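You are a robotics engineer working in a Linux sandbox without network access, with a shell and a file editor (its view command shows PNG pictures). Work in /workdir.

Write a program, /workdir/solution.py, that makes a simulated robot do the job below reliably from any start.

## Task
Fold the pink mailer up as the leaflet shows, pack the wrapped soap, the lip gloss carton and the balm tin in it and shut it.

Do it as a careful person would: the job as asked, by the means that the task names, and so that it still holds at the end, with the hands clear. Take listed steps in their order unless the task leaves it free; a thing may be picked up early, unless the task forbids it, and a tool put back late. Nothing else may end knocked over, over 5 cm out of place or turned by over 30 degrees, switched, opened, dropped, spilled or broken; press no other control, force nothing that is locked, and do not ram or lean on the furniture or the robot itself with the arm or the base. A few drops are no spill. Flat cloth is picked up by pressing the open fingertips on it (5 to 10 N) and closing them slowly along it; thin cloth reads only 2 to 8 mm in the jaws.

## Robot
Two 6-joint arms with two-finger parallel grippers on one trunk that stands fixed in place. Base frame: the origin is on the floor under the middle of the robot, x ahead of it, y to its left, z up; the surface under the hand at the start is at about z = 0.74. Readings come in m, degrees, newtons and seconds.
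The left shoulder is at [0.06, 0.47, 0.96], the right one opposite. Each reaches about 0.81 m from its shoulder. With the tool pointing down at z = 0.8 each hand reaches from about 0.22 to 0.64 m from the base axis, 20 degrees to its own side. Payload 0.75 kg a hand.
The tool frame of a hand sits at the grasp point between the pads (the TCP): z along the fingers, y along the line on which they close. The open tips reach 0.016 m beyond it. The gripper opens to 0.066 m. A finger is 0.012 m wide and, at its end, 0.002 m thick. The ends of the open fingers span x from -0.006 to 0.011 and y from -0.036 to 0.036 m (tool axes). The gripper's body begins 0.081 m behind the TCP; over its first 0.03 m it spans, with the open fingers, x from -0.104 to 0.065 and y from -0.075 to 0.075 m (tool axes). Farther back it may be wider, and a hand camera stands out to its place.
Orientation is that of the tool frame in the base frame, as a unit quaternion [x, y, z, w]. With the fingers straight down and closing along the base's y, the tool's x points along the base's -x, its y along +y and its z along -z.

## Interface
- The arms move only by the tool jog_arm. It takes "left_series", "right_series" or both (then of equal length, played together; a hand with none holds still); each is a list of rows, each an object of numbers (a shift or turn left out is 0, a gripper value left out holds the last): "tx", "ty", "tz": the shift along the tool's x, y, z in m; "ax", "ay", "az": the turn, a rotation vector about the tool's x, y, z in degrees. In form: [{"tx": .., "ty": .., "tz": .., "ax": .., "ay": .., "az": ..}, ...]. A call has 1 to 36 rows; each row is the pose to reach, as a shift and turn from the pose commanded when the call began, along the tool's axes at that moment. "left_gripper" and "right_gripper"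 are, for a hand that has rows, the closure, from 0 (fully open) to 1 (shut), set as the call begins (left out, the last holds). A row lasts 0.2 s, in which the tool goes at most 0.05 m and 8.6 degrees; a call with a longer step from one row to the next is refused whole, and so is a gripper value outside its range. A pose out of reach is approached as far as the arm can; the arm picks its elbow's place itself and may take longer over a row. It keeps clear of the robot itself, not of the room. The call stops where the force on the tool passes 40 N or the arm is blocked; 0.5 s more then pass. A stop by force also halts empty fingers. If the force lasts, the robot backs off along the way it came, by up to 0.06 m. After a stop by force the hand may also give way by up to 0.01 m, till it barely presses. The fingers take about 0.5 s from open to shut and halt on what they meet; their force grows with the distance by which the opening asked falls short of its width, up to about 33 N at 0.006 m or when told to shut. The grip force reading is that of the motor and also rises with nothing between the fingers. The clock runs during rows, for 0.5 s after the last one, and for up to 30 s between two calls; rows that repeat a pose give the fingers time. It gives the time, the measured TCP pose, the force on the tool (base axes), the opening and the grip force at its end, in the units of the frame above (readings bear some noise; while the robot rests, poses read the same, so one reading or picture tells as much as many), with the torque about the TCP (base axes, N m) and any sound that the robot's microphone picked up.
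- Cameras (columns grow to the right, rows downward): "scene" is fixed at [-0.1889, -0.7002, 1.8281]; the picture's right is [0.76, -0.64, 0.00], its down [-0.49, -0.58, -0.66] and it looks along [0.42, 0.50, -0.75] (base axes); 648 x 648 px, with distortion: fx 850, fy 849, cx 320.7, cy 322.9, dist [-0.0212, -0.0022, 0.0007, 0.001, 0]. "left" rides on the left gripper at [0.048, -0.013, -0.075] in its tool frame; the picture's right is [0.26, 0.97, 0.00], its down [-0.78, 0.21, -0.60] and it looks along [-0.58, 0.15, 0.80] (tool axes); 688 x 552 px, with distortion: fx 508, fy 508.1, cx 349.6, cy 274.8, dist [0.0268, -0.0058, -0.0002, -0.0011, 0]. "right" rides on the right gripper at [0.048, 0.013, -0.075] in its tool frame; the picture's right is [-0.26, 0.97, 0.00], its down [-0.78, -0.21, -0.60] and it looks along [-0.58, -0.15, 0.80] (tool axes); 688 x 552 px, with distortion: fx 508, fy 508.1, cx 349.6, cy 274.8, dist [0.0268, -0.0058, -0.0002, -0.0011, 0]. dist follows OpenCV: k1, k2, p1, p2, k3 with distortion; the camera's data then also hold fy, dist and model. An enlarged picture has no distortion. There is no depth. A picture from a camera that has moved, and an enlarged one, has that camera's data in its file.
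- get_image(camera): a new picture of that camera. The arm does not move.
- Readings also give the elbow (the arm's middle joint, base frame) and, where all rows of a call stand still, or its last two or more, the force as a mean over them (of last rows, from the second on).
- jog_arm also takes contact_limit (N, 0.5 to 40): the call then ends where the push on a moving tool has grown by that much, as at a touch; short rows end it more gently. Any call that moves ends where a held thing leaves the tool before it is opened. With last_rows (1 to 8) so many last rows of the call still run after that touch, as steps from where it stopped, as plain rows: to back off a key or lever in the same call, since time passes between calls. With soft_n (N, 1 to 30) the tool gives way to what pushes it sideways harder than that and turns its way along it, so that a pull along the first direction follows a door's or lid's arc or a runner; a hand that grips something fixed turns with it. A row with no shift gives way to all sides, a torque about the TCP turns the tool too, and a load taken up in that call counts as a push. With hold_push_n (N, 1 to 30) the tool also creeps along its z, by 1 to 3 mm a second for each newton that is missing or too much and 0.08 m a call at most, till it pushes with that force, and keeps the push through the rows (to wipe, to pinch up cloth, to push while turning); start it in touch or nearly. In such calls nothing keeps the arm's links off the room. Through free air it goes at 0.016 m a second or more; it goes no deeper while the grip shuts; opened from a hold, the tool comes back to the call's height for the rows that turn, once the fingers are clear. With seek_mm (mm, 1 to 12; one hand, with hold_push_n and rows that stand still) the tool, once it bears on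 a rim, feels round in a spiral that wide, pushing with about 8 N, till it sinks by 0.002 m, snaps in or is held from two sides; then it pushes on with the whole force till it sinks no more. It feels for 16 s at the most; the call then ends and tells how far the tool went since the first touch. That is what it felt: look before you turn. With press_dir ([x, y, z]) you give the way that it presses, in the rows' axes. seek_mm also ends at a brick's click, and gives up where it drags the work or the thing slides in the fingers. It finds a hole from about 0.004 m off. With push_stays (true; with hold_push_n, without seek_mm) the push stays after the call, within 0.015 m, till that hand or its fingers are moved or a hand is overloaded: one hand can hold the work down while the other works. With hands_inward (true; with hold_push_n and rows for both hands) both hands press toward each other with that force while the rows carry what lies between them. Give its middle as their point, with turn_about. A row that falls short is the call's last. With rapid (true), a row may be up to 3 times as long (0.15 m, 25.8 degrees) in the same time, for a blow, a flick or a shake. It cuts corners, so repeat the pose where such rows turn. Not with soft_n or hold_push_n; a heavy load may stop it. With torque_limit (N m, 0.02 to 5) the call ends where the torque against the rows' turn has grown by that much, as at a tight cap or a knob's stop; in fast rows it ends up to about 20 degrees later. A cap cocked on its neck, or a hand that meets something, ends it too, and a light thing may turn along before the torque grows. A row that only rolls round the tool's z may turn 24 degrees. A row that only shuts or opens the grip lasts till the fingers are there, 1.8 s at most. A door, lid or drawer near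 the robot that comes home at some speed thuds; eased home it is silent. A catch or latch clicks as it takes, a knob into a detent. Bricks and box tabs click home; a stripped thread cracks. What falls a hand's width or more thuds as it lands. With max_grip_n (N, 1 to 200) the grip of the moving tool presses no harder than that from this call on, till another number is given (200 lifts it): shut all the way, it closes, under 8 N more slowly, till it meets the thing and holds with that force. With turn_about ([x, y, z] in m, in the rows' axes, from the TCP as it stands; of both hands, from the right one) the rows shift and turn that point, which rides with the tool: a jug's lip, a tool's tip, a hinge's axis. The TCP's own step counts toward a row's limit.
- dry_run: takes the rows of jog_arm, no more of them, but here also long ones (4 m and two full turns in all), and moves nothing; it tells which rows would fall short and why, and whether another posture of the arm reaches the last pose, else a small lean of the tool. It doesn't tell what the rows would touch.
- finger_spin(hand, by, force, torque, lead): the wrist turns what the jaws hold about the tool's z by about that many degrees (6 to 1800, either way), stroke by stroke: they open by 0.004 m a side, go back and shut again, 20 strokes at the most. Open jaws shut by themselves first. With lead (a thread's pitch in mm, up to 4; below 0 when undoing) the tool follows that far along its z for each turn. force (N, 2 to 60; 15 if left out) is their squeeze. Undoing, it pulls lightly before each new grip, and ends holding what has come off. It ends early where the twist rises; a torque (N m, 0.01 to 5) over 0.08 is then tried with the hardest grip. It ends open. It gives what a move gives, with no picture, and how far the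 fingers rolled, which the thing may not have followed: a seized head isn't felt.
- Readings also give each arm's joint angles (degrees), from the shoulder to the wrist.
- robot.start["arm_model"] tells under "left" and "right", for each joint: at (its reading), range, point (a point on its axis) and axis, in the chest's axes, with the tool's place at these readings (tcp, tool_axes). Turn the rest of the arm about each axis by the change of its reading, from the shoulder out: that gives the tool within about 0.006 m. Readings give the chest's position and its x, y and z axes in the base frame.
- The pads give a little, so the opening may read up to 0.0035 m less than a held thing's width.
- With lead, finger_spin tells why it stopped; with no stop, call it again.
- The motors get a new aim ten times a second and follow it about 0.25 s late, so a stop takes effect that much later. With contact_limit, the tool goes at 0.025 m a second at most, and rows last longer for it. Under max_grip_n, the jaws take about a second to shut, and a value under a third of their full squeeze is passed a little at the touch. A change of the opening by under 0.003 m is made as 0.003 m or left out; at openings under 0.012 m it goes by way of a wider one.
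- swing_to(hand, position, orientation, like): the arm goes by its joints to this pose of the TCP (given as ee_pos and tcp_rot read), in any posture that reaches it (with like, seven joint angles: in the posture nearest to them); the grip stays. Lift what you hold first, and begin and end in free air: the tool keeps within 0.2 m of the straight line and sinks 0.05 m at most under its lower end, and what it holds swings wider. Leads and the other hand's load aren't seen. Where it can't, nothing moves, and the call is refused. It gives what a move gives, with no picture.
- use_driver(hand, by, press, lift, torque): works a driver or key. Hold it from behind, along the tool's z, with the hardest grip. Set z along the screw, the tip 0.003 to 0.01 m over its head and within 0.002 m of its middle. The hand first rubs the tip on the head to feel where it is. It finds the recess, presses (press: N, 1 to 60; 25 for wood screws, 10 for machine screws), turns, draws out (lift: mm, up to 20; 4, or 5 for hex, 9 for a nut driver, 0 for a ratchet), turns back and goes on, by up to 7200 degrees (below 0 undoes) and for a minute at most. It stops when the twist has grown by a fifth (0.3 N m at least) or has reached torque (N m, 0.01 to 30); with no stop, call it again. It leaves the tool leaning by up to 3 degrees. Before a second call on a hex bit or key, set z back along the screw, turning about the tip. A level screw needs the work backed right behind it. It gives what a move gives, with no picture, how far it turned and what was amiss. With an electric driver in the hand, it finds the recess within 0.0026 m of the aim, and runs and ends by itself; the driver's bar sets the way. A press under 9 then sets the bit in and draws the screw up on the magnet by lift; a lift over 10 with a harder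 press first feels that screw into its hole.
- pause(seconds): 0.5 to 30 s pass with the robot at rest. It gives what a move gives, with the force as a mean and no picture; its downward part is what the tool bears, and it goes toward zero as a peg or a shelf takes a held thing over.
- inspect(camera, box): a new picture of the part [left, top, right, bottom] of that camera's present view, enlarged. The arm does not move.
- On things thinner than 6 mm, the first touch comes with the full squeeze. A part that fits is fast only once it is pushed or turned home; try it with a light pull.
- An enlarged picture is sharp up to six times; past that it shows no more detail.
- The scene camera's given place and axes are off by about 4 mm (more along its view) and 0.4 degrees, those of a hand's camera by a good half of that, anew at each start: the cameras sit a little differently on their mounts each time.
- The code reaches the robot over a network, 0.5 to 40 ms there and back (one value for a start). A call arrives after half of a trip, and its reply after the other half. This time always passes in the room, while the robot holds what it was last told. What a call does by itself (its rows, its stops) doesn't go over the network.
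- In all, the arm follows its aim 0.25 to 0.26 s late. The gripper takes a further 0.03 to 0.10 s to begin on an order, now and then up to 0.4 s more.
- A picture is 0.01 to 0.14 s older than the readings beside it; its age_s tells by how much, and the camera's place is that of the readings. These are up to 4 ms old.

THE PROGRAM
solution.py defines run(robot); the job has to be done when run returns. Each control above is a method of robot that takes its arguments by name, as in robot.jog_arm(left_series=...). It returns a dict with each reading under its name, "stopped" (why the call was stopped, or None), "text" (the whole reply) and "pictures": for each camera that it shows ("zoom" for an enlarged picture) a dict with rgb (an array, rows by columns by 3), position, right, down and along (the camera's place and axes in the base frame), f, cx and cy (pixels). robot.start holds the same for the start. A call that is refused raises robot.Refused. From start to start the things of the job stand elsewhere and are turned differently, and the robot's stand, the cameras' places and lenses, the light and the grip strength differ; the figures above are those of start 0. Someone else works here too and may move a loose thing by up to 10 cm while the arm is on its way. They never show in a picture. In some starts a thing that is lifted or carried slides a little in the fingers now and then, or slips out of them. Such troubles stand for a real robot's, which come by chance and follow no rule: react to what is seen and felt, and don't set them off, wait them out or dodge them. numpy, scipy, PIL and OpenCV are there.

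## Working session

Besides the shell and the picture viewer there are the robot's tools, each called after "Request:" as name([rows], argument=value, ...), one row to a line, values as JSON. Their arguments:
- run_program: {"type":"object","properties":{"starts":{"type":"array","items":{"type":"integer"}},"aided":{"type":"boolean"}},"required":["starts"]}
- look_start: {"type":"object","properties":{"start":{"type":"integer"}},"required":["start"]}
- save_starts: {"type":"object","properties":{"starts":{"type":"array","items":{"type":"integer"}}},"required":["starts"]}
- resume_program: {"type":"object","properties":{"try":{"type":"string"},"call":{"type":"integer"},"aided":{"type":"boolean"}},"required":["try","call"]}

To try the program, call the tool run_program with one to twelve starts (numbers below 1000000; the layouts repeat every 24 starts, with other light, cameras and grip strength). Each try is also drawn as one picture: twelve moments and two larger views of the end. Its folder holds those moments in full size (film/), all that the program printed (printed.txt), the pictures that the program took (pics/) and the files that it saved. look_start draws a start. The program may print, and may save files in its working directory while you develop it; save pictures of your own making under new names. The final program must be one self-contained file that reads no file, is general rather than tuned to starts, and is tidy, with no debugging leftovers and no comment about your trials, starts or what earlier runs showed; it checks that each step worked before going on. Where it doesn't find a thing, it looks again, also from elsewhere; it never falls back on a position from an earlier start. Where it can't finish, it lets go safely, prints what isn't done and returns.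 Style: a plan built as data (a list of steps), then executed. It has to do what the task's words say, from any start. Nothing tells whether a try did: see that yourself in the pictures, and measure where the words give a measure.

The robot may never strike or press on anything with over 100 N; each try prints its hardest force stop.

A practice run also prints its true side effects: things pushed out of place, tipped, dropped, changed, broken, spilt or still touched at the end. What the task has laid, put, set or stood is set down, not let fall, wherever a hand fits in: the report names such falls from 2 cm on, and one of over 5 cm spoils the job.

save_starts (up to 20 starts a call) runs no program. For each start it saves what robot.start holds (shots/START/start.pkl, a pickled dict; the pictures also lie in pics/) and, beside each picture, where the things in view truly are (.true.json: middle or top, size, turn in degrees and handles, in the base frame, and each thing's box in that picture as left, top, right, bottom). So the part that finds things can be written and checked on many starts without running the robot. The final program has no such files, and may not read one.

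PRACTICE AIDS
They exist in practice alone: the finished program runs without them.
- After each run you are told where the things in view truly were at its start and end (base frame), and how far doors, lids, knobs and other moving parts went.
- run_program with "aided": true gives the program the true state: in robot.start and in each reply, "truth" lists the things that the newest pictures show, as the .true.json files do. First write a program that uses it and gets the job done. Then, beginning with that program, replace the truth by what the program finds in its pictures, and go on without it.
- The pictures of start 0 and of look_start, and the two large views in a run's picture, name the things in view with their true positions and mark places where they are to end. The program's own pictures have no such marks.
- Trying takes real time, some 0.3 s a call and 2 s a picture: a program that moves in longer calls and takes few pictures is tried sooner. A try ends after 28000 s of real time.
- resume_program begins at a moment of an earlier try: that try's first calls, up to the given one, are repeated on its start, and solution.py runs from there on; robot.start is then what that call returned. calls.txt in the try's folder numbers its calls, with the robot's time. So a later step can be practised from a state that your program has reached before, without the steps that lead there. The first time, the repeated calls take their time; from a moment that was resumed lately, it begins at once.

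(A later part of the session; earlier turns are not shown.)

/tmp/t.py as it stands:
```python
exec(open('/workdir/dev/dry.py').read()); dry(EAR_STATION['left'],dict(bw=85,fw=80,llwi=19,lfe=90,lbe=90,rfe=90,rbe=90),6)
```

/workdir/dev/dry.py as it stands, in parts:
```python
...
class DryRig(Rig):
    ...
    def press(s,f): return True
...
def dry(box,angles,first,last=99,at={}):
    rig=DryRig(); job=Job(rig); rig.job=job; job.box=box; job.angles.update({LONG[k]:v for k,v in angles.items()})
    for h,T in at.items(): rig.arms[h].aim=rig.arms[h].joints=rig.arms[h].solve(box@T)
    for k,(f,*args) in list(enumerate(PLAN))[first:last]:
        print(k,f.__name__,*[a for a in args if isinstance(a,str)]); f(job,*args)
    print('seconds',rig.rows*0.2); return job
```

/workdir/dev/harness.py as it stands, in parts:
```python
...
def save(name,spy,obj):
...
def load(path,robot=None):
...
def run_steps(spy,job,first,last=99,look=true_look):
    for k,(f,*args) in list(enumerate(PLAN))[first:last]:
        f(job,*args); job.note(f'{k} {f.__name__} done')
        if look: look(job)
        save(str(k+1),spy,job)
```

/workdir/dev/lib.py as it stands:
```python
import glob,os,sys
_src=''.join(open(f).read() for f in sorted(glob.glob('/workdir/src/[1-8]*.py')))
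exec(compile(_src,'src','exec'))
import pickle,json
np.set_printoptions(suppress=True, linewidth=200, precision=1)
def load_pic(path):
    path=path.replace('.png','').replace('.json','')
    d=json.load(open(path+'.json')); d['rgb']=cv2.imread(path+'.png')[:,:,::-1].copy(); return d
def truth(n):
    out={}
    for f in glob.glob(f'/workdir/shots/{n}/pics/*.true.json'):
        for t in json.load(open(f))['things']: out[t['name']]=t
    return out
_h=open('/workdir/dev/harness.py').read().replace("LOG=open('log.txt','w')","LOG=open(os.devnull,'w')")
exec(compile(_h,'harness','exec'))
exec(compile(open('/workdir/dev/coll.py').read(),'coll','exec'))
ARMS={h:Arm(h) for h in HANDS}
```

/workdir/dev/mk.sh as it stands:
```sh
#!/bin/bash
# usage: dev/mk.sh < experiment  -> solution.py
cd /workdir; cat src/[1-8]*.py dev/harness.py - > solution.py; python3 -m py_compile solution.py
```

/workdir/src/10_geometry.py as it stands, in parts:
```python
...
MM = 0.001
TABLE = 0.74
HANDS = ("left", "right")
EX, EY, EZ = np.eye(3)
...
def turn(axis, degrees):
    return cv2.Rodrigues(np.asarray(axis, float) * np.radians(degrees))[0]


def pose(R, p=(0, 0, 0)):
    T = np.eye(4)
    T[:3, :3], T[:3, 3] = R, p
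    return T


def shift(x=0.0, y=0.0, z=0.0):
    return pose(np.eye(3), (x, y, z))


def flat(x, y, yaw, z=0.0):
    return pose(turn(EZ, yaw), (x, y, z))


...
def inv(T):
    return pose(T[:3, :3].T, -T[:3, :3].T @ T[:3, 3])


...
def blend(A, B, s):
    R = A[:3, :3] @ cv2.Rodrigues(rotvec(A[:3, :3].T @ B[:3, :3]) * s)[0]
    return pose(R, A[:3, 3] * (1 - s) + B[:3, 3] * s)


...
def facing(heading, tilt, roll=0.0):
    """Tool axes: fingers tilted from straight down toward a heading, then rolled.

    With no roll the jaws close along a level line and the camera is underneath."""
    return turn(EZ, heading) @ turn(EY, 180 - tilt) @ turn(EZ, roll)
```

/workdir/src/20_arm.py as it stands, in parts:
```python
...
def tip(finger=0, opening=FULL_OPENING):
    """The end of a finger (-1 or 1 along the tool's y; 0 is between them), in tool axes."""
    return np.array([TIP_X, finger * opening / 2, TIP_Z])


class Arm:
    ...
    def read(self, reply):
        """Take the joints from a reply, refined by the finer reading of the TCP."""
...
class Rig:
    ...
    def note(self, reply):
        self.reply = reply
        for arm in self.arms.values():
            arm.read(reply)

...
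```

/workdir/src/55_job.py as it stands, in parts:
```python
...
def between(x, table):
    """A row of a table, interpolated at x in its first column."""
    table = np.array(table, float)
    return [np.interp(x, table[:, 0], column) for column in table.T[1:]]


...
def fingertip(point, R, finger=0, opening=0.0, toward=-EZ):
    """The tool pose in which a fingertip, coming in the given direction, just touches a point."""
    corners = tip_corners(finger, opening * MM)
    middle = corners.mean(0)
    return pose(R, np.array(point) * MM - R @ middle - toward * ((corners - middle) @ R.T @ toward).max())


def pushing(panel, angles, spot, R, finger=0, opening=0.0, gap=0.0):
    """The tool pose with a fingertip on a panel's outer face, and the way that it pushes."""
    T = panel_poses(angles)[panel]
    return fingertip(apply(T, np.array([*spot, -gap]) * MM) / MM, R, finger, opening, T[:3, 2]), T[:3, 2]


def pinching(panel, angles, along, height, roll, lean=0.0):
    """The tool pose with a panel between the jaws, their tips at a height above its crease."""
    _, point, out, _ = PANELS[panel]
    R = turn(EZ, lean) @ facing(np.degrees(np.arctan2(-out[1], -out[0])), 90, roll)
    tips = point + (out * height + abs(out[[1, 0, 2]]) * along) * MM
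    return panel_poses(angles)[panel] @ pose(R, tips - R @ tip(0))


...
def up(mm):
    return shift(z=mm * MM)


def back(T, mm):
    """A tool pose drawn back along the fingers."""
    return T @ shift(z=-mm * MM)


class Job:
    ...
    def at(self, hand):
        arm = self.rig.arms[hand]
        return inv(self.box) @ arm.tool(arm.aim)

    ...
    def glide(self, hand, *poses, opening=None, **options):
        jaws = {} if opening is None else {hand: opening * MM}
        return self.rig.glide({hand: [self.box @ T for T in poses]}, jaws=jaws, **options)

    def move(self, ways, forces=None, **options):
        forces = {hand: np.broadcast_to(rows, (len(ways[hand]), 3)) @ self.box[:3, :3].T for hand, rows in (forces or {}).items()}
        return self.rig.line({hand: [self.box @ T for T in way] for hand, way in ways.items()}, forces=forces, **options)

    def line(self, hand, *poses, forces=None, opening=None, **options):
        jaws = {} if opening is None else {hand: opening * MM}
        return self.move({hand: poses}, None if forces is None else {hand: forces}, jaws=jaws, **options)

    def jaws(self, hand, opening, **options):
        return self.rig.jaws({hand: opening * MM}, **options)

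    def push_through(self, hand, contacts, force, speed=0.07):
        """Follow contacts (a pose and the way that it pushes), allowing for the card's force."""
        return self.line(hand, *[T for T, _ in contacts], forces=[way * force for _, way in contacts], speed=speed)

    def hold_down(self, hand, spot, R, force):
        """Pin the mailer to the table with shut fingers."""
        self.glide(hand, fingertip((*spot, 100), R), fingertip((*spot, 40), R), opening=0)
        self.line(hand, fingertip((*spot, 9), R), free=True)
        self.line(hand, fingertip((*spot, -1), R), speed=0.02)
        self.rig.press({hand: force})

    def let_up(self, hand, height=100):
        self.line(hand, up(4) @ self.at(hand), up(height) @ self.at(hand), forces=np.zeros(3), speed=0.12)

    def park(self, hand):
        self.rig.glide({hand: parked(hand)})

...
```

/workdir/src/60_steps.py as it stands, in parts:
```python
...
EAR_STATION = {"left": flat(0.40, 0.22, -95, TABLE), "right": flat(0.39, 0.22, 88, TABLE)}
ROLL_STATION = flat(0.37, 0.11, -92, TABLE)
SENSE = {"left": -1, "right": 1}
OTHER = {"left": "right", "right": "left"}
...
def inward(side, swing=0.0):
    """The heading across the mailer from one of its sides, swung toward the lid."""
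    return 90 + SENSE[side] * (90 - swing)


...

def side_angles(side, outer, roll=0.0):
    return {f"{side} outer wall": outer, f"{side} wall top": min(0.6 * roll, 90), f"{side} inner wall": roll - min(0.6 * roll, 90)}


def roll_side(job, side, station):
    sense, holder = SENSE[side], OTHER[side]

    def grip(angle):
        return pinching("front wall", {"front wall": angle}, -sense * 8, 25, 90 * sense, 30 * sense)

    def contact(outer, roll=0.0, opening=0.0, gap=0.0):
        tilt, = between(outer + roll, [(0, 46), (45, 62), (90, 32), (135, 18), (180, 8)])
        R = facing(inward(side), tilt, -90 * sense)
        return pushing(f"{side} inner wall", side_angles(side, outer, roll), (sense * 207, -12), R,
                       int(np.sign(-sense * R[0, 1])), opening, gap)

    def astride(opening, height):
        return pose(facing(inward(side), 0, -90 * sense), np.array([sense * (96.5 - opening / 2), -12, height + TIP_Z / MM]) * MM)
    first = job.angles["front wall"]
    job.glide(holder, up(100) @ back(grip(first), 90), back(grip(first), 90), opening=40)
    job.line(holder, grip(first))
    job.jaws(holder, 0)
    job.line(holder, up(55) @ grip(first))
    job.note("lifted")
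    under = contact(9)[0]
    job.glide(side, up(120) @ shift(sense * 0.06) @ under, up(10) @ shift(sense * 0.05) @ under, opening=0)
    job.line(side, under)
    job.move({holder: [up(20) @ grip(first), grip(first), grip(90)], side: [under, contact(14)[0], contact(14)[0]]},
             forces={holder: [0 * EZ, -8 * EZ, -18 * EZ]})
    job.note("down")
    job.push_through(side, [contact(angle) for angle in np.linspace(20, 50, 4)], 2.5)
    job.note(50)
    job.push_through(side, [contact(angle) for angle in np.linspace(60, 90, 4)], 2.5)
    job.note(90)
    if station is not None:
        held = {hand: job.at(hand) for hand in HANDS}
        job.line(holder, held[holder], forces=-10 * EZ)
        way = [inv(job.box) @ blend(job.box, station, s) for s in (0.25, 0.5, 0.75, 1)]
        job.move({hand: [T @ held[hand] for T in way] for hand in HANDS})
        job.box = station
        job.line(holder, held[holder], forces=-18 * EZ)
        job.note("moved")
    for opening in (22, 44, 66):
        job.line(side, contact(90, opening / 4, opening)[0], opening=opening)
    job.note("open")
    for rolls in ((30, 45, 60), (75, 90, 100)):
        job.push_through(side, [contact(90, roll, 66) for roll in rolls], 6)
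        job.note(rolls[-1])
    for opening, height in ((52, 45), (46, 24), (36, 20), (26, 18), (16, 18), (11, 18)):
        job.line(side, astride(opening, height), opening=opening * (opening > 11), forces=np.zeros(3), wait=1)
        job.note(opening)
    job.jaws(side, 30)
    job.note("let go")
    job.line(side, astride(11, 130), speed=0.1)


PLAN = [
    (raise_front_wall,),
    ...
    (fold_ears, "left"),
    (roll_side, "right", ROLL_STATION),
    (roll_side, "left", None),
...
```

```bash
cd /workdir; python3 - <<'E'
s=open('src/60_steps.py').read()
a=s.index("def roll_side"); b=s.index("PLAN = [")
s=s[:a]+'''def roll_side(job, side, station):
    sense, holder = SENSE[side], OTHER[side]

    def grip(angle):
        return pinching("front wall", {"front wall": angle}, -sense * 35, 30, -90 * sense, -22 * sense)

    def axes(tilt, lean):
        return turn(EX, lean) @ facing(inward(side), tilt, 90 * sense)

    def contact(outer, roll=0.0, opening=0.0):
        R = axes(*between(outer + roll, [(15, 46, 0), (45, 55, 0), (90, 36, 0), (135, 22, 10), (180, 12, 22)]))
        return pushing(f"{side} inner wall", side_angles(side, outer, roll), (sense * 207, -8), R,
                       int(np.sign(-sense * R[0, 1])), opening)

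    def astride(opening, height):
        return fingertip((sense * (96.5 - opening / 2), -5, height), axes(0, 22))
    first = job.angles["front wall"]
    job.glide(holder, up(100) @ back(grip(first), 90), back(grip(first), 90), opening=40)
    job.line(holder, grip(first))
    job.jaws(holder, 0)
    job.line(holder, up(70) @ grip(first))
    job.note("lifted")
    under = contact(14)[0]
    job.glide(side, up(120) @ shift(sense * 0.06) @ under, up(15) @ shift(sense * 0.05) @ under, opening=0)
    job.line(side, under)
    job.move({holder: [up(20) @ grip(first), grip(first), grip(90)], side: [under, contact(16)[0], contact(16)[0]]},
             forces={holder: [0 * EZ, -8 * EZ, -18 * EZ]})
    job.note("down")
    job.push_through(side, [contact(angle) for angle in np.linspace(20, 50, 4)], 2.5)
    job.note(50)
    job.push_through(side, [contact(angle) for angle in np.linspace(60, 90, 4)], 2.5)
    job.note(90)
    if station is not None:
        held = {hand: job.at(hand) for hand in HANDS}
        job.line(holder, held[holder], forces=-10 * EZ)
        way = [inv(job.box) @ blend(job.box, station, s) for s in (0.25, 0.5, 0.75, 1)]
        job.move({hand: [T @ held[hand] for T in way] for hand in HANDS})
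        job.box = station
        job.line(holder, held[holder], forces=-18 * EZ)
        job.note("moved")
    for opening in (22, 44, 66):
        job.line(side, contact(90, opening / 4, opening)[0], opening=opening)
    job.note("open")
    for rolls in ((30, 45, 60), (75, 90, 100)):
        job.push_through(side, [contact(90, roll, 66) for roll in rolls], 6)
        job.note(rolls[-1])
    job.line(side, contact(90, 108, 56)[0], opening=56)
    job.line(holder, grip(90), forces=np.zeros(3))
    job.jaws(holder, 30)
    job.line(holder, back(grip(90), 60), shift(-sense * 0.08, 0, 0.04) @ back(grip(90), 60), speed=0.12)
    job.note("alone")
    for opening, height in ((48, 36), (44, 22), (34, 18), (24, 16), (16, 16), (11, 16)):
        job.line(side, astride(opening, height), opening=opening * (opening > 11), forces=np.zeros(3), wait=1)
        job.note(opening)
    job.jaws(side, 30)
    job.note("let go")
    job.line(side, back(astride(11, 16), 110), speed=0.1)
    job.park(side)


'''+s[b:]
s=s.replace("flat(0.37, 0.11, -92, TABLE)","flat(0.37, 0.11, -88, TABLE)")
open('src/60_steps.py','w').write(s)
E
python3 /tmp/t.py 2>&1 | cut -c1-150; dev/mk.sh <<'E'
def run(robot):
    spy,job=load('037_start9/ck_6.pkl',robot)
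    run_steps(spy,job,6,7)
E
```

```text
6 roll_side right
  roll_side:123 l n9  margin 12(jS@8)   
  roll_side:129 r n6     rail/board=5@5 f-1/board=6@3
  roll_side:130 l n9  margin 12(jS@6)   f1/fw=2@8
  roll_side:130 r n9     rail/board=5@2
  roll_side:139 l n1     f1/fw=2@0
  roll_side:141 l n12     f-1/fw=2@7 f1/fw=2@1
  roll_side:143 l n1     f1/fw=2@0
  roll_side:152 l n1     f1/fw=2@0
  roll_side:157 r n1     c1/rfe=3@0
7 roll_side left
  roll_side:130 r n9     f-1/fw=2@8
  roll_side:149 l n3    jump 15 
  roll_side:149 l n3  margin 8(jS@2)  jump 24 
  roll_side:151 l n1  margin 8(jS@0)   
  roll_side:152 r n1     f-1/fw=2@0
  roll_side:157 l n1     block/llwi=6@0
  roll_side:157 l n1     block/llwi=4@0
  roll_side:157 l n1     block/llwi=3@0
  roll_side:157 l n1     c-1/lfe=3@0 block/llwi=2@0
seconds 101.4
```

Request:
resume_program(try="037_start9", call=177, aided=true)

```text
start 9: the program ran to its end; ended at 515 s after 33 calls; force stops 0; side effects: none; picture: runs/038_start9/film.png
truly, at the start (base frame, m): pink mailer middle [0.357, 0.155, 0.741], turned -78.0 degrees; wrapped soap middle [0.314, -0.269, 0.755], turned 53.0 degrees; pink mailer inside top [0.361, 0.156, 0.743], turned -78.0 degrees; lip gloss carton middle [0.381, -0.32, 0.755], turned 53.0 degrees; balm tin middle [0.445, -0.369, 0.754], turned 53.0 degrees; project board middle [0.381, -0.32, 0.743], turned 53.0 degrees; pink mailer right front ear middle [0.294, 0.023, 0.741], turned to -0.0 degrees (shut 90.0, open 0.0); pink mailer front wall middle [0.269, 0.136, 0.741], turned to 0.0 degrees (shut 90.0, open 0.0); pink mailer right outer wall middle [0.384, 0.033, 0.741], turned to -0.0 degrees (shut 90.0, open 0.0); pink mailer right wall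 top middle [0.391, -0.001, 0.741], turned to 0.0 degrees (shut 90.0, open 0.0); pink mailer right inner wall middle [0.398, -0.034, 0.741], turned to 0.0 degrees (shut 90.0, open 0.0); pink mailer right back ear middle [0.469, 0.061, 0.741], turned to 0.0 degrees (shut 90.0, open 0.0); pink mailer back wall middle [0.446, 0.174, 0.741], turned to -0.0 degrees (shut 90.0, open 0.0); pink mailer left front ear middle [0.245, 0.25, 0.741], turned to -0.0 degrees (shut 90.0, open 0.0); pink mailer left outer wall middle [0.331, 0.277, 0.741], turned to -0.0 degrees (shut 90.0, open 0.0); pink mailer left wall top middle [0.323, 0.312, 0.741], turned to 0.0 degrees (shut 90.0, open 0.0)
truly, at the end (base frame, m): pink mailer middle [0.299, 0.116, 0.799], turned -95.0 degrees; wrapped soap middle [0.314, -0.269, 0.755], turned 53.0 degrees; lip gloss carton middle [0.381, -0.32, 0.755], turned 53.0 degrees; balm tin middle [0.445, -0.369, 0.754], turned 53.0 degrees; pink mailer left outer wall middle [0.31, 0.241, 0.799], turned to 1.1 degrees (shut 90.0, open 0.0); pink mailer left inner wall middle [0.319, 0.31, 0.8], turned to 0.8 degrees (shut 90.0, open 0.0); pink mailer left back ear middle [0.352, 0.204, 0.768], turned to 87.4 degrees (shut 90.0, open 0.0); pink mailer front wall middle [0.313, 0.115, 0.869], turned to 80.0 degrees (shut 90.0, open 0.0); pink mailer left lid wing middle [0.443, 0.209, 0.749], turned to 18.9 degrees (shut 90.0, open 0.0); pink mailer back wall middle [0.346, 0.113, 0.742], turned to 75.6 degrees (shut 90.0, open 0.0); pink mailer right front ear middle [0.315, 0.024, 0.844], turned to 87.5 degrees (shut 90.0, open 0.0); pink mailer lid middle [0.434, 0.105, 0.742], turned to -0.1 degrees (shut 90.0, open 0.0); pink mailer right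 back ear middle [0.337, 0.022, 0.768], turned to 86.7 degrees (shut 90.0, open 0.0); pink mailer right inner wall middle [0.359, 0.004, 0.816], turned to 67.6 degrees (shut 90.0, open 0.0); pink mailer right outer wall middle [0.314, 0.002, 0.805], turned to 51.3 degrees (shut 90.0, open 0.0); project board middle [0.381, -0.32, 0.743], turned 53.0 degrees
truly, parts that move: pink mailer right front ear turns from 90 (shut) to 0 (open) degrees: -0 at the start, -4 to 153.8 on the way, 87.5 at the end; pink mailer front wall turns from 90 (shut) to 0 (open) degrees: 0 at the start, 0 to 137.9 on the way, 80 at the end; pink mailer right outer wall turns from 90 (shut) to 0 (open) degrees: -0 at the start, -0.6 to 90.5 on the way, 51.3 at the end; pink mailer right wall top turns from 90 (shut) to 0 (open) degrees: 0 at the start, -0.1 to 58.8 on the way, 41.7 at the end; pink mailer right inner wall turns from 90 (shut) to 0 (open) degrees: 0 at the start, 0 to 123.5 on the way, 67.6 at the end; pink mailer right back ear turns from 90 (shut) to 0 (open) degrees: 0 at the start, -28.7 to 146.1 on the way, 86.7 at the end; pink mailer back wall turns from 90 (shut) to 0 (open) degrees: -0 at the start, -0 to 148.4 on the way, 75.6 at the end; pink mailer left front ear turns from 90 (shut) to 0 (open) degrees: -0 at the start, -4.5 to 153.5 on the way, 90.5 at the end
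#181 lifted l:m[ 1 -2 -2] op2 r:m[ 4 -3 -1] op0 box(5,-8,-0,z46,t23) bw=76 fw=50 lbe=88 lfe=91 llwi=19 lwto=1 rbe=87 rfe=91
#184 down l:m[-4 -2 -2] op2 r:m[3 3 3] op0 box(-1,-2,-1,z1,t0) fw=91 riw=13 row=7 rwto=14
#185 50 l:m[-4 -1 -2] op2 r:m[ 0 -1  4] op0 box(-1,-2,-1,z1,t0) riw=8 rlwi=-1 row=42 rwto=9
#186 90 l:m[-4 -1 -2] op2 r:m[-0 -4  2] op0 box(-1,-2,-1,z1,t0) riw=7 row=83 rwto=8
#189 moved l:m[-4  2 -1] op2 r:m[-1 -1  2] op0 box(-4,3,0,z1,t0) fw=90 riw=5 row=84 rwto=5
#192 open l:m[-4  3 -1] op2 r:m[-0 -2  2] op66 box(-3,3,0,z1,t0) rbe=90 row=90
#193 60 l:m[-4  3 -1] op2 r:m[ 0 -4 -1] op66 box(-3,3,0,z1,t0) rbe=94 riw=14 rwto=44
#194 100 l:m[-3  3 -1] op2 r:m[ 3 -3 -2] op66 box(-3,3,0,z0,t0) bw=76 rbe=98 riw=49 rwto=59
#198 alone l:m[ 1  0 -1] op30 r:m[ 4 -2 -4] op56 box(-2,2,0,z0,t0) fw=82 rbe=92 riw=64 row=89 rwto=57
#199 48 l:m[-0 -0 -1] op30 r:m[ 1 -1  5] op48 box(0,2,1,z0,t0) rbe=89 riw=74 row=88 rwto=55
#200 44 l:m[-1 -0 -1] op30 r:m[-1 -1  7] op43 box(-1,2,1,z0,t0) riw=91 rwto=50
STOP 201 stopped in row 3 (right hand): the held thing left the tool; the commanded pose is now the
#203 34 l:m[-0  0  0] op30 r:m[-0  0  1] op33 box(-2,3,0,z1,t0) riw=105 rwto=43
#204 24 l:m[-0  0  0] op30 r:m[-7 -0 12] op26 box(-4,3,0,z0,t0) riw=111 rwto=45
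#205 16 l:m[-0  0  0] op30 r:m[-5  0 12] op19 box(-2,3,1,z0,t0) riw=115 rwto=49
#206 11 l:m[-0  0  0] op30 r:m[-3  2 11] op9 box(-3,5,0,z2,t1) bw=80 riw=124 row=90 rwto=54
#207 let go l:m[-0  0  0] op30 r:m[-3  2 11] op30 box(8,4,1,z1,t0) riw=110 row=89 rwto=43
#209 6 roll_side done l:m[-0  0  0] op30 r:m[-0  0 -1] op30 box(-6,-74,-8,z58,t76) bw=76 fw=80 low=1 rbe=87 rfe=88
CK 7 210
```

```bash
cd /workdir
python3 - <<'E'
s=open('src/60_steps.py').read()
s=s.replace('''def side_angles(''','''def straighten_back_wall(job):
    def contact(angle, gap=0.0):
        return pushing("lid", {"back wall": angle}, (-68, 140), facing(-22, 72, -90), gap=gap)
    job.hold_down("right", (145, -8), facing(180, 32), 18)
    start = contact(68, 8)[0]
    job.glide("left", up(100) @ back(start, 130), back(start, 110), opening=0)
    job.line("left", start, speed=0.1)
    job.push_through("left", [contact(angle) for angle in (80, 88, 95)], 2, speed=0.04)
    job.note("pushed")
    job.push_through("left", [contact(angle) for angle in (88, 80, 72)], 0, speed=0.04)
    job.line("left", back(job.at("left"), 110), speed=0.12)
    job.angles["back wall"] = 87
    job.let_up("right")
    job.park("right")


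def side_angles(''')
s=s.replace('''    (roll_side, "right", ROLL''','''    (straighten_back_wall,),
    (roll_side, "right", ROLL''')
s=s.replace("min(0.6 * roll, 90), f\"{side} inner wall\": roll - min(0.6 * roll, 90)}","0.55 * roll, f\"{side} inner wall\": 0.45 * roll}")
a=s.index("    for opening, height in ((48, 36)"); b=s.index("PLAN = [")
s=s[:a]+'''    save("comb", job.rig.robot, job)
    for opening, height in ((48, 36), (44, 22), (34, 18), (24, 16), (16, 16), (11, 16)):
        job.line(side, astride(opening, height), opening=opening * (opening > 11), forces=-10 * EZ, wait=1)
        job.note(opening)
    job.jaws(side, 30)
    job.note("let go")


'''+s[b:]
open('src/60_steps.py','w').write(s)
E
cat > /tmp/t.py <<'E'
exec(open('/workdir/dev/dry.py').read()); save=lambda *a:0; dry(EAR_STATION['left'],dict(bw=76,fw=80,llwi=19,lfe=90,lbe=90,rfe=90,rbe=90),6,7)
E
python3 /tmp/t.py 2>&1 | cut -c1-150; dev/mk.sh <<'E'
def run(robot):
    spy,job=load('037_start9/ck_6.pkl',robot)
    run_steps(spy,job,6,8)
E
```

```text
6 straighten_back_wall
  straighten_back_wall>hold_down:-11 r n3 free    f-1/row=6@2
Traceback (most recent call last):
  File "/tmp/t.py", line 1, in <module>
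    exec(open('/workdir/dev/dry.py').read()); save=lambda *a:0; dry(EAR_STATION['left'],dict(bw=76,fw=80,llwi=19,lfe=90,lbe=90,rfe=90,rbe=90),6,7)
                                                                ~~~^^^^^^^^^^^^^^^^^^^^^^^^^^^^^^^^^^^^^^^^^^^^^^^^^^^^^^^^^^^^^^^^^^^^^^^^^^^^^^^
  File "<string>", line 36, in dry
  File "src", line 901, in straighten_back_wall
  File "src", line 764, in glide
  File "src", line 335, in glide
  File "src", line 309, in reach
Trouble: a pose is out of the left hand's reach
```

Request:
resume_program(try="037_start9", call=177, aided=true)

```text
start 9: the program crashed; ended at 462 s after 4 calls; force stops 0; side effects: gift right side is still touched; picture: runs/039_start9/film.png
truly, at the start (base frame, m): pink mailer middle [0.357, 0.155, 0.741], turned -78.0 degrees; wrapped soap middle [0.314, -0.269, 0.755], turned 53.0 degrees; pink mailer inside top [0.361, 0.156, 0.743], turned -78.0 degrees; lip gloss carton middle [0.381, -0.32, 0.755], turned 53.0 degrees; balm tin middle [0.445, -0.369, 0.754], turned 53.0 degrees; project board middle [0.381, -0.32, 0.743], turned 53.0 degrees; pink mailer right front ear middle [0.294, 0.023, 0.741], turned to -0.0 degrees (shut 90.0, open 0.0); pink mailer front wall middle [0.269, 0.136, 0.741], turned to 0.0 degrees (shut 90.0, open 0.0); pink mailer right outer wall middle [0.384, 0.033, 0.741], turned to -0.0 degrees (shut 90.0, open 0.0); pink mailer right wall top middle [0.391, -0.001, 0.741], turned to 0.0 degrees (shut 90.0, open 0.0); pink mailer right inner wall middle [0.398, -0.034, 0.741], turned to 0.0 degrees (shut 90.0, open 0.0); pink mailer right back ear middle [0.469, 0.061, 0.741], turned to 0.0 degrees (shut 90.0, open 0.0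); pink mailer back wall middle [0.446, 0.174, 0.741], turned to -0.0 degrees (shut 90.0, open 0.0); pink mailer left front ear middle [0.245, 0.25, 0.741], turned to -0.0 degrees (shut 90.0, open 0.0); pink mailer left outer wall middle [0.331, 0.277, 0.741], turned to -0.0 degrees (shut 90.0, open 0.0); pink mailer left wall top middle [0.323, 0.312, 0.741], turned to 0.0 degrees (shut 90.0, open 0.0)
truly, at the end (base frame, m): pink mailer middle [0.401, 0.23, 0.742], turned -95.0 degrees; wrapped soap middle [0.314, -0.269, 0.755], turned 53.0 degrees; pink mailer inside top [0.405, 0.229, 0.743], turned -95.0 degrees; lip gloss carton middle [0.381, -0.32, 0.755], turned 53.0 degrees; balm tin middle [0.445, -0.369, 0.754], turned 53.0 degrees; pink mailer right wall top middle [0.388, 0.07, 0.742], turned to 1.0 degrees (shut 90.0, open 0.0); pink mailer right outer wall middle [0.39, 0.105, 0.741], turned to -0.0 degrees (shut 90.0, open 0.0); pink mailer right inner wall middle [0.385, 0.036, 0.742], turned to 0.4 degrees (shut 90.0, open 0.0); pink mailer right front ear middle [0.351, 0.144, 0.778], turned to 91.2 degrees (shut 90.0, open 0.0); pink mailer right back ear middle [0.434, 0.135, 0.777], turned to 86.7 degrees (shut 90.0, open 0.0); pink mailer left inner wall middle [0.416, 0.423, 0.742], turned to -0.0 degrees (shut 90.0, open 0.0); pink mailer left wall top middle [0.414, 0.389, 0.742], turned to 1.0 degrees (shut 90.0, open 0.0); pink mailer left front ear middle [0.365, 0.322, 0.778], turned to 90.9 degrees (shut 90.0, open 0.0); pink mailer left outer wall middle [0.411, 0.354, 0.742], turned to 0.0 degrees (shut 90.0, open 0.0); pink mailer left lid wing middle [0.49, 0.327, 0.861], turned to 19.0 degrees (shut 90.0, open 0.0); pink mailer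 left back ear middle [0.449, 0.317, 0.777], turned to 87.9 degrees (shut 90.0, open 0.0)
truly, parts that move: pink mailer right front ear turns from 90 (shut) to 0 (open) degrees: -0 at the start, -0 to 91.2 on the way, 91.2 at the end; pink mailer front wall turns from 90 (shut) to 0 (open) degrees: 0 at the start, 0 to 72.8 on the way, 72.8 at the end; pink mailer right outer wall turns from 90 (shut) to 0 (open) degrees: -0 at the start, -0 to -0 on the way, -0 at the end; pink mailer right wall top turns from 90 (shut) to 0 (open) degrees: 0 at the start, 0 to 1 on the way, 1 at the end; pink mailer right inner wall turns from 90 (shut) to 0 (open) degrees: 0 at the start, 0 to 0.4 on the way, 0.4 at the end; pink mailer right back ear turns from 90 (shut) to 0 (open) degrees: 0 at the start, 0 to 86.7 on the way, 86.7 at the end; pink mailer back wall turns from 90 (shut) to 0 (open) degrees: -0 at the start, -0 to 75.7 on the way, 75.7 at the end; pink mailer left front ear turns from 90 (shut) to 0 (open) degrees: -0 at the start, -0 to 91 on the way, 90.9 at the end
Traceback (most recent call last):
  File "solution.py", line 1202, in run
    run_steps(spy,job,6,8)
    ~~~~~~~~~^^^^^^^^^^^^^
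  File "solution.py", line 1197, in run_steps
    f(job,*args); job.note(f'{k} {f.__name__} done')
    ~^^^^^^^^^^^
  File "solution.py", line 901, in straighten_back_wall
    job.glide("left", up(100) @ back(start, 130), back(start, 110), opening=0)
    ~~~~~~~~~^^^^^^^^^^^^^^^^^^^^^^^^^^^^^^^^^^^^^^^^^^^^^^^^^^^^^^^^^^^^^^^^^
  File "solution.py", line 764, in glide
    return self.rig.glide({hand: [self.box @ T for T in poses]}, jaws=jaws, **options)
           ~~~~~~~~~~~~~~^^^^^^^^^^^^^^^^^^^^^^^^^^^^^^^^^^^^^^^^^^^^^^^^^^^^^^^^^^^^^
  File "solution.py", line 335, in glide
    to = {name: self.reach(name, way[min(k, len(way) - 1)]) for name, way in ways.items()}
                ~~~~~~~~~~^^^^^^^^^^^^^^^^^^^^^^^^^^^^^^^^^
  File "solution.py", line 309, in reach
    raise Trouble(f"a pose is out of the {name} hand's reach")
<run_path>.Trouble: a pose is out of the left hand's reach
```

```bash
cd /workdir; python3 - <<'E'
s=open('src/60_steps.py').read()
s=s.replace('''return pushing("lid", {"back wall": angle}, (-68, 140), facing(-22, 72, -90), gap=gap)''','''return pushing("left lid wing", {**job.angles, "back wall": angle}, (-124, 190), facing(-8, 70, -90), gap=gap)''')
s=s.replace('''    start = contact(68, 8)[0]
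    job.glide("left", up(100) @ back(start, 130), back(start, 110), opening=0)
''','''    start = contact(job.angles["back wall"], 15)[0]
    job.glide("left", back(start, 70), opening=0)
''')
s=s.replace("(80, 88, 95)], 2,","(80, 90, 99)], 1.5,").replace('''back(job.at("left"), 110), speed=0.12)
    job.angles["back wall"] = 87''','''back(job.at("left"), 70), speed=0.12)
    job.angles["back wall"] = 87''')
open('src/60_steps.py','w').write(s)
E
python3 /tmp/t.py 2>&1 | cut -c1-150; dev/mk.sh <<'E'
def run(robot):
    spy,job=load('037_start9/ck_6.pkl',robot)
    run_steps(spy,job,6,8)
E
```

```text
6 straighten_back_wall
  straighten_back_wall>hold_down:-11 r n3 free    f-1/row=6@2
  straighten_back_wall:106 l n22 free    block/leaflet=-4@21
  straighten_back_wall:107 l n4     block/leaflet=1@1
  straighten_back_wall:111 l n3     block/leaflet=2@2
seconds 26.0
```

Request:
resume_program(try="037_start9", call=177, aided=true)

```text
start 9: the program ran to its end; ended at 533 s after 41 calls; force stops 0; side effects: gift right side is still touched; gift right inner is still touched; picture: runs/040_start9/film.png
truly, at the start (base frame, m): pink mailer middle [0.357, 0.155, 0.741], turned -78.0 degrees; wrapped soap middle [0.314, -0.269, 0.755], turned 53.0 degrees; pink mailer inside top [0.361, 0.156, 0.743], turned -78.0 degrees; lip gloss carton middle [0.381, -0.32, 0.755], turned 53.0 degrees; balm tin middle [0.445, -0.369, 0.754], turned 53.0 degrees; project board middle [0.381, -0.32, 0.743], turned 53.0 degrees; pink mailer right front ear middle [0.294, 0.023, 0.741], turned to -0.0 degrees (shut 90.0, open 0.0); pink mailer front wall middle [0.269, 0.136, 0.741], turned to 0.0 degrees (shut 90.0, open 0.0); pink mailer right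 outer wall middle [0.384, 0.033, 0.741], turned to -0.0 degrees (shut 90.0, open 0.0); pink mailer right wall top middle [0.391, -0.001, 0.741], turned to 0.0 degrees (shut 90.0, open 0.0); pink mailer right inner wall middle [0.398, -0.034, 0.741], turned to 0.0 degrees (shut 90.0, open 0.0); pink mailer right back ear middle [0.469, 0.061, 0.741], turned to 0.0 degrees (shut 90.0, open 0.0); pink mailer back wall middle [0.446, 0.174, 0.741], turned to -0.0 degrees (shut 90.0, open 0.0); pink mailer left front ear middle [0.245, 0.25, 0.741], turned to -0.0 degrees (shut 90.0, open 0.0); pink mailer left outer wall middle [0.331, 0.277, 0.741], turned to -0.0 degrees (shut 90.0, open 0.0); pink mailer left wall top middle [0.323, 0.312, 0.741], turned to 0.0 degrees (shut 90.0, open 0.0)
truly, at the end (base frame, m): pink mailer middle [0.374, 0.096, 0.742], turned -87.0 degrees; wrapped soap middle [0.314, -0.269, 0.755], turned 53.0 degrees; pink mailer inside top [0.378, 0.096, 0.743], turned -87.0 degrees; lip gloss carton middle [0.381, -0.32, 0.755], turned 53.0 degrees; balm tin middle [0.445, -0.369, 0.754], turned 53.0 degrees; pink mailer right inner wall middle [0.378, 0.018, 0.779], turned to 99.0 degrees (shut 90.0, open 0.0); pink mailer right outer wall middle [0.379, 0.002, 0.773], turned to 88.9 degrees (shut 90.0, open 0.0); pink mailer right front ear middle [0.342, 0.004, 0.775], turned to 89.3 degrees (shut 90.0, open 0.0); pink mailer right wall top middle [0.379, 0.005, 0.806], turned to 62.6 degrees (shut 90.0, open 0.0); pink mailer right back ear middle [0.416, 0.008, 0.775], turned to 89.3 degrees (shut 90.0, open 0.0); pink mailer front wall middle [0.311, 0.092, 0.773], turned to 82.4 degrees (shut 90.0, open 0.0); pink mailer back wall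 middle [0.437, 0.1, 0.773], turned to 82.4 degrees (shut 90.0, open 0.0); pink mailer left front ear middle [0.331, 0.184, 0.775], turned to 90.5 degrees (shut 90.0, open 0.0); pink mailer right lid wing middle [0.455, -0.004, 0.862], turned to -1.3 degrees (shut 90.0, open 0.0); pink mailer left lid wing middle [0.434, 0.204, 0.863], turned to 20.3 degrees (shut 90.0, open 0.0); pink mailer left wall top middle [0.364, 0.256, 0.742], turned to 0.7 degrees (shut 90.0, open 0.0)
truly, parts that move: pink mailer right front ear turns from 90 (shut) to 0 (open) degrees: -0 at the start, -0 to 91.2 on the way, 89.3 at the end; pink mailer front wall turns from 90 (shut) to 0 (open) degrees: 0 at the start, 0 to 91.2 on the way, 82.4 at the end; pink mailer right outer wall turns from 90 (shut) to 0 (open) degrees: -0 at the start, -0 to 90.4 on the way, 88.9 at the end; pink mailer right wall top turns from 90 (shut) to 0 (open) degrees: 0 at the start, 0 to 74.4 on the way, 62.6 at the end; pink mailer right inner wall turns from 90 (shut) to 0 (open) degrees: 0 at the start, 0 to 110.8 on the way, 99 at the end; pink mailer right back ear turns from 90 (shut) to 0 (open) degrees: 0 at the start, 0 to 93.9 on the way, 89.3 at the end; pink mailer back wall turns from 90 (shut) to 0 (open) degrees: -0 at the start, -0 to 88.4 on the way, 82.4 at the end; pink mailer left front ear turns from 90 (shut) to 0 (open) degrees: -0 at the start, -0 to 91 on the way, 90.5 at the end
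#184 pushed l:m[-0  0  0] op0 r:m[-1 -1 -0] op0 box(-2,1,-0,z1,t0) l=3 lbe=88 lfe=91 llwi=33 rbe=87 rfe=91 rlwi=-1 rwto=1
#188 6 straighten_back_wall done l:m[-2  0 -1] op0 r:m[ 3 -2 -1] op0 box(1,0,-0,z1,t0) bw=88 fw=73 l=1 llwi=20 lwto=1
CK 7 189
#193 lifted l:m[ 0 -1 -2] op2 r:m[ 4 -3 -1] op0 box(2,-5,-0,z47,t22) bw=80 fw=52
#196 down l:m[-4 -1 -2] op2 r:m[1 2 2] op0 box(-2,-2,-0,z1,t0) fw=90 riw=11 row=10 rwto=12
#197 50 l:m[-4 -1 -2] op2 r:m[-0 -0  4] op0 box(-2,-2,-0,z1,t0) riw=8 row=42 rwto=9
#198 90 l:m[-4 -1 -2] op2 r:m[ 1 -4  2] op0 box(-2,-2,-0,z1,t0) riw=7 row=82 rwto=8
#201 moved l:m[-4  3 -1] op2 r:m[-0 -2  2] op0 box(-4,3,0,z1,t0) fw=90 riw=5 row=83 rwto=5
#204 open l:m[-3  3 -1] op2 r:m[-0 -2  3] op66 box(-4,3,0,z1,t0) rbe=90 row=90
#205 60 l:m[-3  3 -1] op2 r:m[ 0 -4 -1] op66 box(-4,3,0,z1,t0) rbe=92 riw=14 rwto=43
#206 100 l:m[-3  3 -1] op2 r:m[ 5 -3 -6] op66 box(-4,3,0,z1,t0) bw=81 rbe=94 riw=40 rwto=73
#210 alone l:m[ 0  1 -0] op30 r:m[ 3 -1 -5] op56 box(-2,2,0,z0,t0) fw=82 rbe=92 riw=43 row=89 rwto=74
CK comb 210
#211 48 l:m[-0  0 -0] op30 r:m[  5  -4 -11] op48 box(5,3,1,z0,t0) rbe=89 rfe=89 riw=68 rwto=73
#212 44 l:m[-1 -0 -0] op30 r:m[  7  -5 -11] op43 box(7,1,1,z0,t0) riw=76 rwto=71
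#213 34 l:m[-1 -0 -0] op30 r:m[  5  -6 -10] op33 box(6,-0,0,z0,t0) riw=87
#214 24 l:m[-1 -0 -0] op30 r:m[ 5 -6 -9] op24 box(6,1,0,z0,t0) riw=96
#215 16 l:m[-1 -0 -0] op30 r:m[  7  -5 -10] op15 box(8,2,-1,z0,t0) riw=106 rwto=69
#216 11 l:m[-1 -1 -0] op30 r:m[  5  -5 -10] op8 box(6,2,-1,z0,t0) riw=111
#217 let go l:m[-1 -1 -0] op30 r:m[  7  -5 -10] op28 box(17,0,0,z1,t0) riw=99 row=89 rwto=63
#217 7 roll_side done l:m[-1 -1 -0] op30 r:m[  7  -5 -10] op28 box(17,0,0,z1,t0) 
CK 8 218
```

```bash
cd /workdir; dev/mk.sh <<'E'
def run(robot):
    spy,job=load('040_start9/ck_comb.pkl',robot); side='right'; sense=1
    def astride(opening, height,tilt=0):
        R=turn(EX, 22) @ facing(inward(side), tilt, 90 * sense); f=int(np.sign(sense*R[0,1]))
        return pose(R,np.array([sense*96.5,-5,height])*MM-R@tip(f,opening*MM))
    def go(o,z,t,f,shut=False):
        job.line(side, astride(o,z,t), opening=0 if shut else o, forces=-f * EZ, wait=1,speed=0.03); job.note((o,z,t,f))
    go(44,46,14,6); go(34,48,16,10); go(26,50,16,16); go(26,46,8,22); go(26,40,0,22); go(26,28,0,12); go(26,20,0,6); go(19,18,0,6); go(14,16,0,6); go(11,15,0,10,True)
    job.rig.press({side:30}); job.note('press')
    job.rig.arms[side].push=np.zeros(3); job.line(side,astride(16,20),opening=22,wait=2); job.note('open')
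E
```

```text
(no output)
```

Request:
resume_program(try="040_start9", call=210, aided=true)

```text
start 9: the program ran to its end; ended at 540 s after 12 calls; force stops 0; side effects: gift right side is still touched; gift right inner is still touched; gift front is still touched; picture: runs/041_start9/film.png
truly, at the start (base frame, m): pink mailer middle [0.357, 0.155, 0.741], turned -78.0 degrees; wrapped soap middle [0.314, -0.269, 0.755], turned 53.0 degrees; pink mailer inside top [0.361, 0.156, 0.743], turned -78.0 degrees; lip gloss carton middle [0.381, -0.32, 0.755], turned 53.0 degrees; balm tin middle [0.445, -0.369, 0.754], turned 53.0 degrees; project board middle [0.381, -0.32, 0.743], turned 53.0 degrees; pink mailer right front ear middle [0.294, 0.023, 0.741], turned to -0.0 degrees (shut 90.0, open 0.0); pink mailer front wall middle [0.269, 0.136, 0.741], turned to 0.0 degrees (shut 90.0, open 0.0); pink mailer right outer wall middle [0.384, 0.033, 0.741], turned to -0.0 degrees (shut 90.0, open 0.0); pink mailer right wall top middle [0.391, -0.001, 0.741], turned to 0.0 degrees (shut 90.0, open 0.0); pink mailer right inner wall middle [0.398, -0.034, 0.741], turned to 0.0 degrees (shut 90.0, open 0.0); pink mailer right back ear middle [0.469, 0.061, 0.741], turned to 0.0 degrees (shut 90.0, open 0.0); pink mailer back wall middle [0.446, 0.174, 0.741], turned to -0.0 degrees (shut 90.0, open 0.0); pink mailer left front ear middle [0.245, 0.25, 0.741], turned to -0.0 degrees (shut 90.0, open 0.0); pink mailer left outer wall middle [0.331, 0.277, 0.741], turned to -0.0 degrees (shut 90.0, open 0.0); pink mailer left wall top middle [0.323, 0.312, 0.741], turned to 0.0 degrees (shut 90.0, open 0.0)
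truly, at the end (base frame, m): pink mailer middle [0.378, 0.108, 0.751], turned -86.0 degrees; wrapped soap middle [0.314, -0.269, 0.755], turned 53.0 degrees; pink mailer inside top [0.382, 0.108, 0.752], turned -86.0 degrees; lip gloss carton middle [0.381, -0.32, 0.755], turned 53.0 degrees; balm tin middle [0.445, -0.369, 0.754], turned 53.0 degrees; pink mailer right outer wall middle [0.387, 0.016, 0.785], turned to 89.3 degrees (shut 90.0, open 0.0); pink mailer right front ear middle [0.35, 0.017, 0.79], turned to 89.4 degrees (shut 90.0, open 0.0); pink mailer right inner wall middle [0.386, 0.028, 0.789], turned to 105.0 degrees (shut 90.0, open 0.0); pink mailer right wall top middle [0.389, 0.02, 0.818], turned to 63.8 degrees (shut 90.0, open 0.0); pink mailer right back ear middle [0.423, 0.022, 0.784], turned to 89.4 degrees (shut 90.0, open 0.0); pink mailer front wall middle [0.317, 0.105, 0.787], turned to 82.4 degrees (shut 90.0, open 0.0); pink mailer back wall middle [0.443, 0.114, 0.777], turned to 82.5 degrees (shut 90.0, open 0.0); pink mailer left front ear middle [0.337, 0.196, 0.784], turned to 90.5 degrees (shut 90.0, open 0.0); pink mailer right lid wing middle [0.469, 0.013, 0.868], turned to -1.3 degrees (shut 90.0, open 0.0); pink mailer left lid wing middle [0.446, 0.221, 0.863], turned to 20.3 degrees (shut 90.0, open 0.0); pink mailer left wall top middle [0.366, 0.268, 0.746], turned to 0.8 degrees (shut 90.0, open 0.0)
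truly, parts that move: pink mailer right front ear turns from 90 (shut) to 0 (open) degrees: -0 at the start, -0 to 91.2 on the way, 89.4 at the end; pink mailer front wall turns from 90 (shut) to 0 (open) degrees: 0 at the start, 0 to 91.2 on the way, 82.4 at the end; pink mailer right outer wall turns from 90 (shut) to 0 (open) degrees: -0 at the start, -0 to 90.4 on the way, 89.3 at the end; pink mailer right wall top turns from 90 (shut) to 0 (open) degrees: 0 at the start, 0 to 75.3 on the way, 63.8 at the end; pink mailer right inner wall turns from 90 (shut) to 0 (open) degrees: 0 at the start, 0 to 112.9 on the way, 105 at the end; pink mailer right back ear turns from 90 (shut) to 0 (open) degrees: 0 at the start, 0 to 93.9 on the way, 89.4 at the end; pink mailer back wall turns from 90 (shut) to 0 (open) degrees: -0 at the start, -0 to 88.4 on the way, 82.5 at the end; pink mailer left front ear turns from 90 (shut) to 0 (open) degrees: -0 at the start, -0 to 91 on the way, 90.5 at the end
#211 (44, 46, 14, 6) l:m[-0  0 -0] op30 r:m[ 4 -2 -3] op44 box(3,2,1,z0,t0) bw=81 fw=82 lfe=91 llwi=20 rbe=89 rfe=90 riw=45 rlwi=-1 row=87 rwto=75
#212 (34, 48, 16, 10) l:m[-1  0 -0] op30 r:m[ 5 -4 -7] op32 box(4,-1,1,z0,t0) riw=61 rwto=74
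#213 (26, 50, 16, 16) l:m[-1  0 -0] op30 r:m[  8  -6 -13] op24 box(8,-3,2,z1,t0) riw=80 rwto=72
#214 (26, 46, 8, 22) l:m[-1 -0 -0] op30 r:m[ 13  -8 -26] op24 box(14,-5,2,z0,t0) riw=92 rwto=70
#215 (26, 40, 0, 22) l:m[-1 -0 -0] op30 r:m[ 13  -8 -27] op25 box(13,-4,2,z0,t0) riw=96
#216 (26, 28, 0, 12) l:m[-1 -0 -0] op30 r:m[  9  -6 -16] op24 box(10,-2,2,z0,t0) 
#217 (26, 20, 0, 6) l:m[-1 -0 -0] op30 r:m[ 7 -5 -9] op24 box(7,-0,1,z0,t0) 
#218 (19, 18, 0, 6) l:m[-1 -0 -0] op30 r:m[ 5 -4 -7] op19 box(5,2,1,z1,t0) riw=104 rwto=67
#219 (14, 16, 0, 6) l:m[-1 -1 -0] op30 r:m[ 4 -4 -5] op14 box(5,3,1,z0,t0) riw=109 rwto=66
#220 (11, 15, 0, 10) l:m[-2 -1  0] op30 r:m[ 3 -4 -4] op8 box(3,4,0,z0,t0) riw=113
#221 press l:m[-2 -1  0] op30 r:m[ 3 -4 -0] op8 box(4,4,0,z1,t0) 
#222 open l:m[-2 -1  0] op30 r:m[ 1 -1  2] op21 box(5,5,1,z10,t5) riw=105 rwto=64
```

```bash
cd /workdir
python3 - <<'E'
s=open('src/60_steps.py').read()
s=s.replace('''    job.line(holder, up(70) @ grip(first))
''','''    edge = 95 if job.angles[f"{holder} outer wall"] > 45 else 227
    rise = np.degrees(np.arcsin(62 / (227 + edge)))

    def tipped(share):
        return shift(-sense * edge * MM) @ pose(turn(EY, -sense * rise * share)) @ shift(sense * edge * MM) @ grip(first)
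    job.line(holder, tipped(0.5), tipped(1))
''')
s=s.replace("[up(20) @ grip(first), grip(first), grip(90)]","[tipped(0.3), tipped(0), grip(91)]")
s=s.replace('''    job.line(side, contact(90, 108, 56)[0], opening=56)
''','''    job.line(side, contact(90, 115, 56)[0], opening=56)
    job.note(115)
''').replace("job.line(holder, grip(90), forces","job.line(holder, grip(91), forces")
s=s.replace("(48, 36), (44, 22), (34, 18), (24, 16), (16, 16), (11, 16)","(46, 36), (38, 26), (28, 20), (18, 17), (11, 16)").replace("forces=-10 * EZ, wait=1","forces=-3 * EZ, wait=1")
s=s.replace('''    job.jaws(side, 30)
    job.note("let go")''','''    job.line(side, astride(24, 16), opening=24, wait=2)
    job.note("let go")''')
open('src/60_steps.py','w').write(s)
E
dev/mk.sh <<'E'
def run(robot):
    spy,job=load('040_start9/ck_7.pkl',robot)
    run_steps(spy,job,7,8)
E
```

```text
(no output)
```

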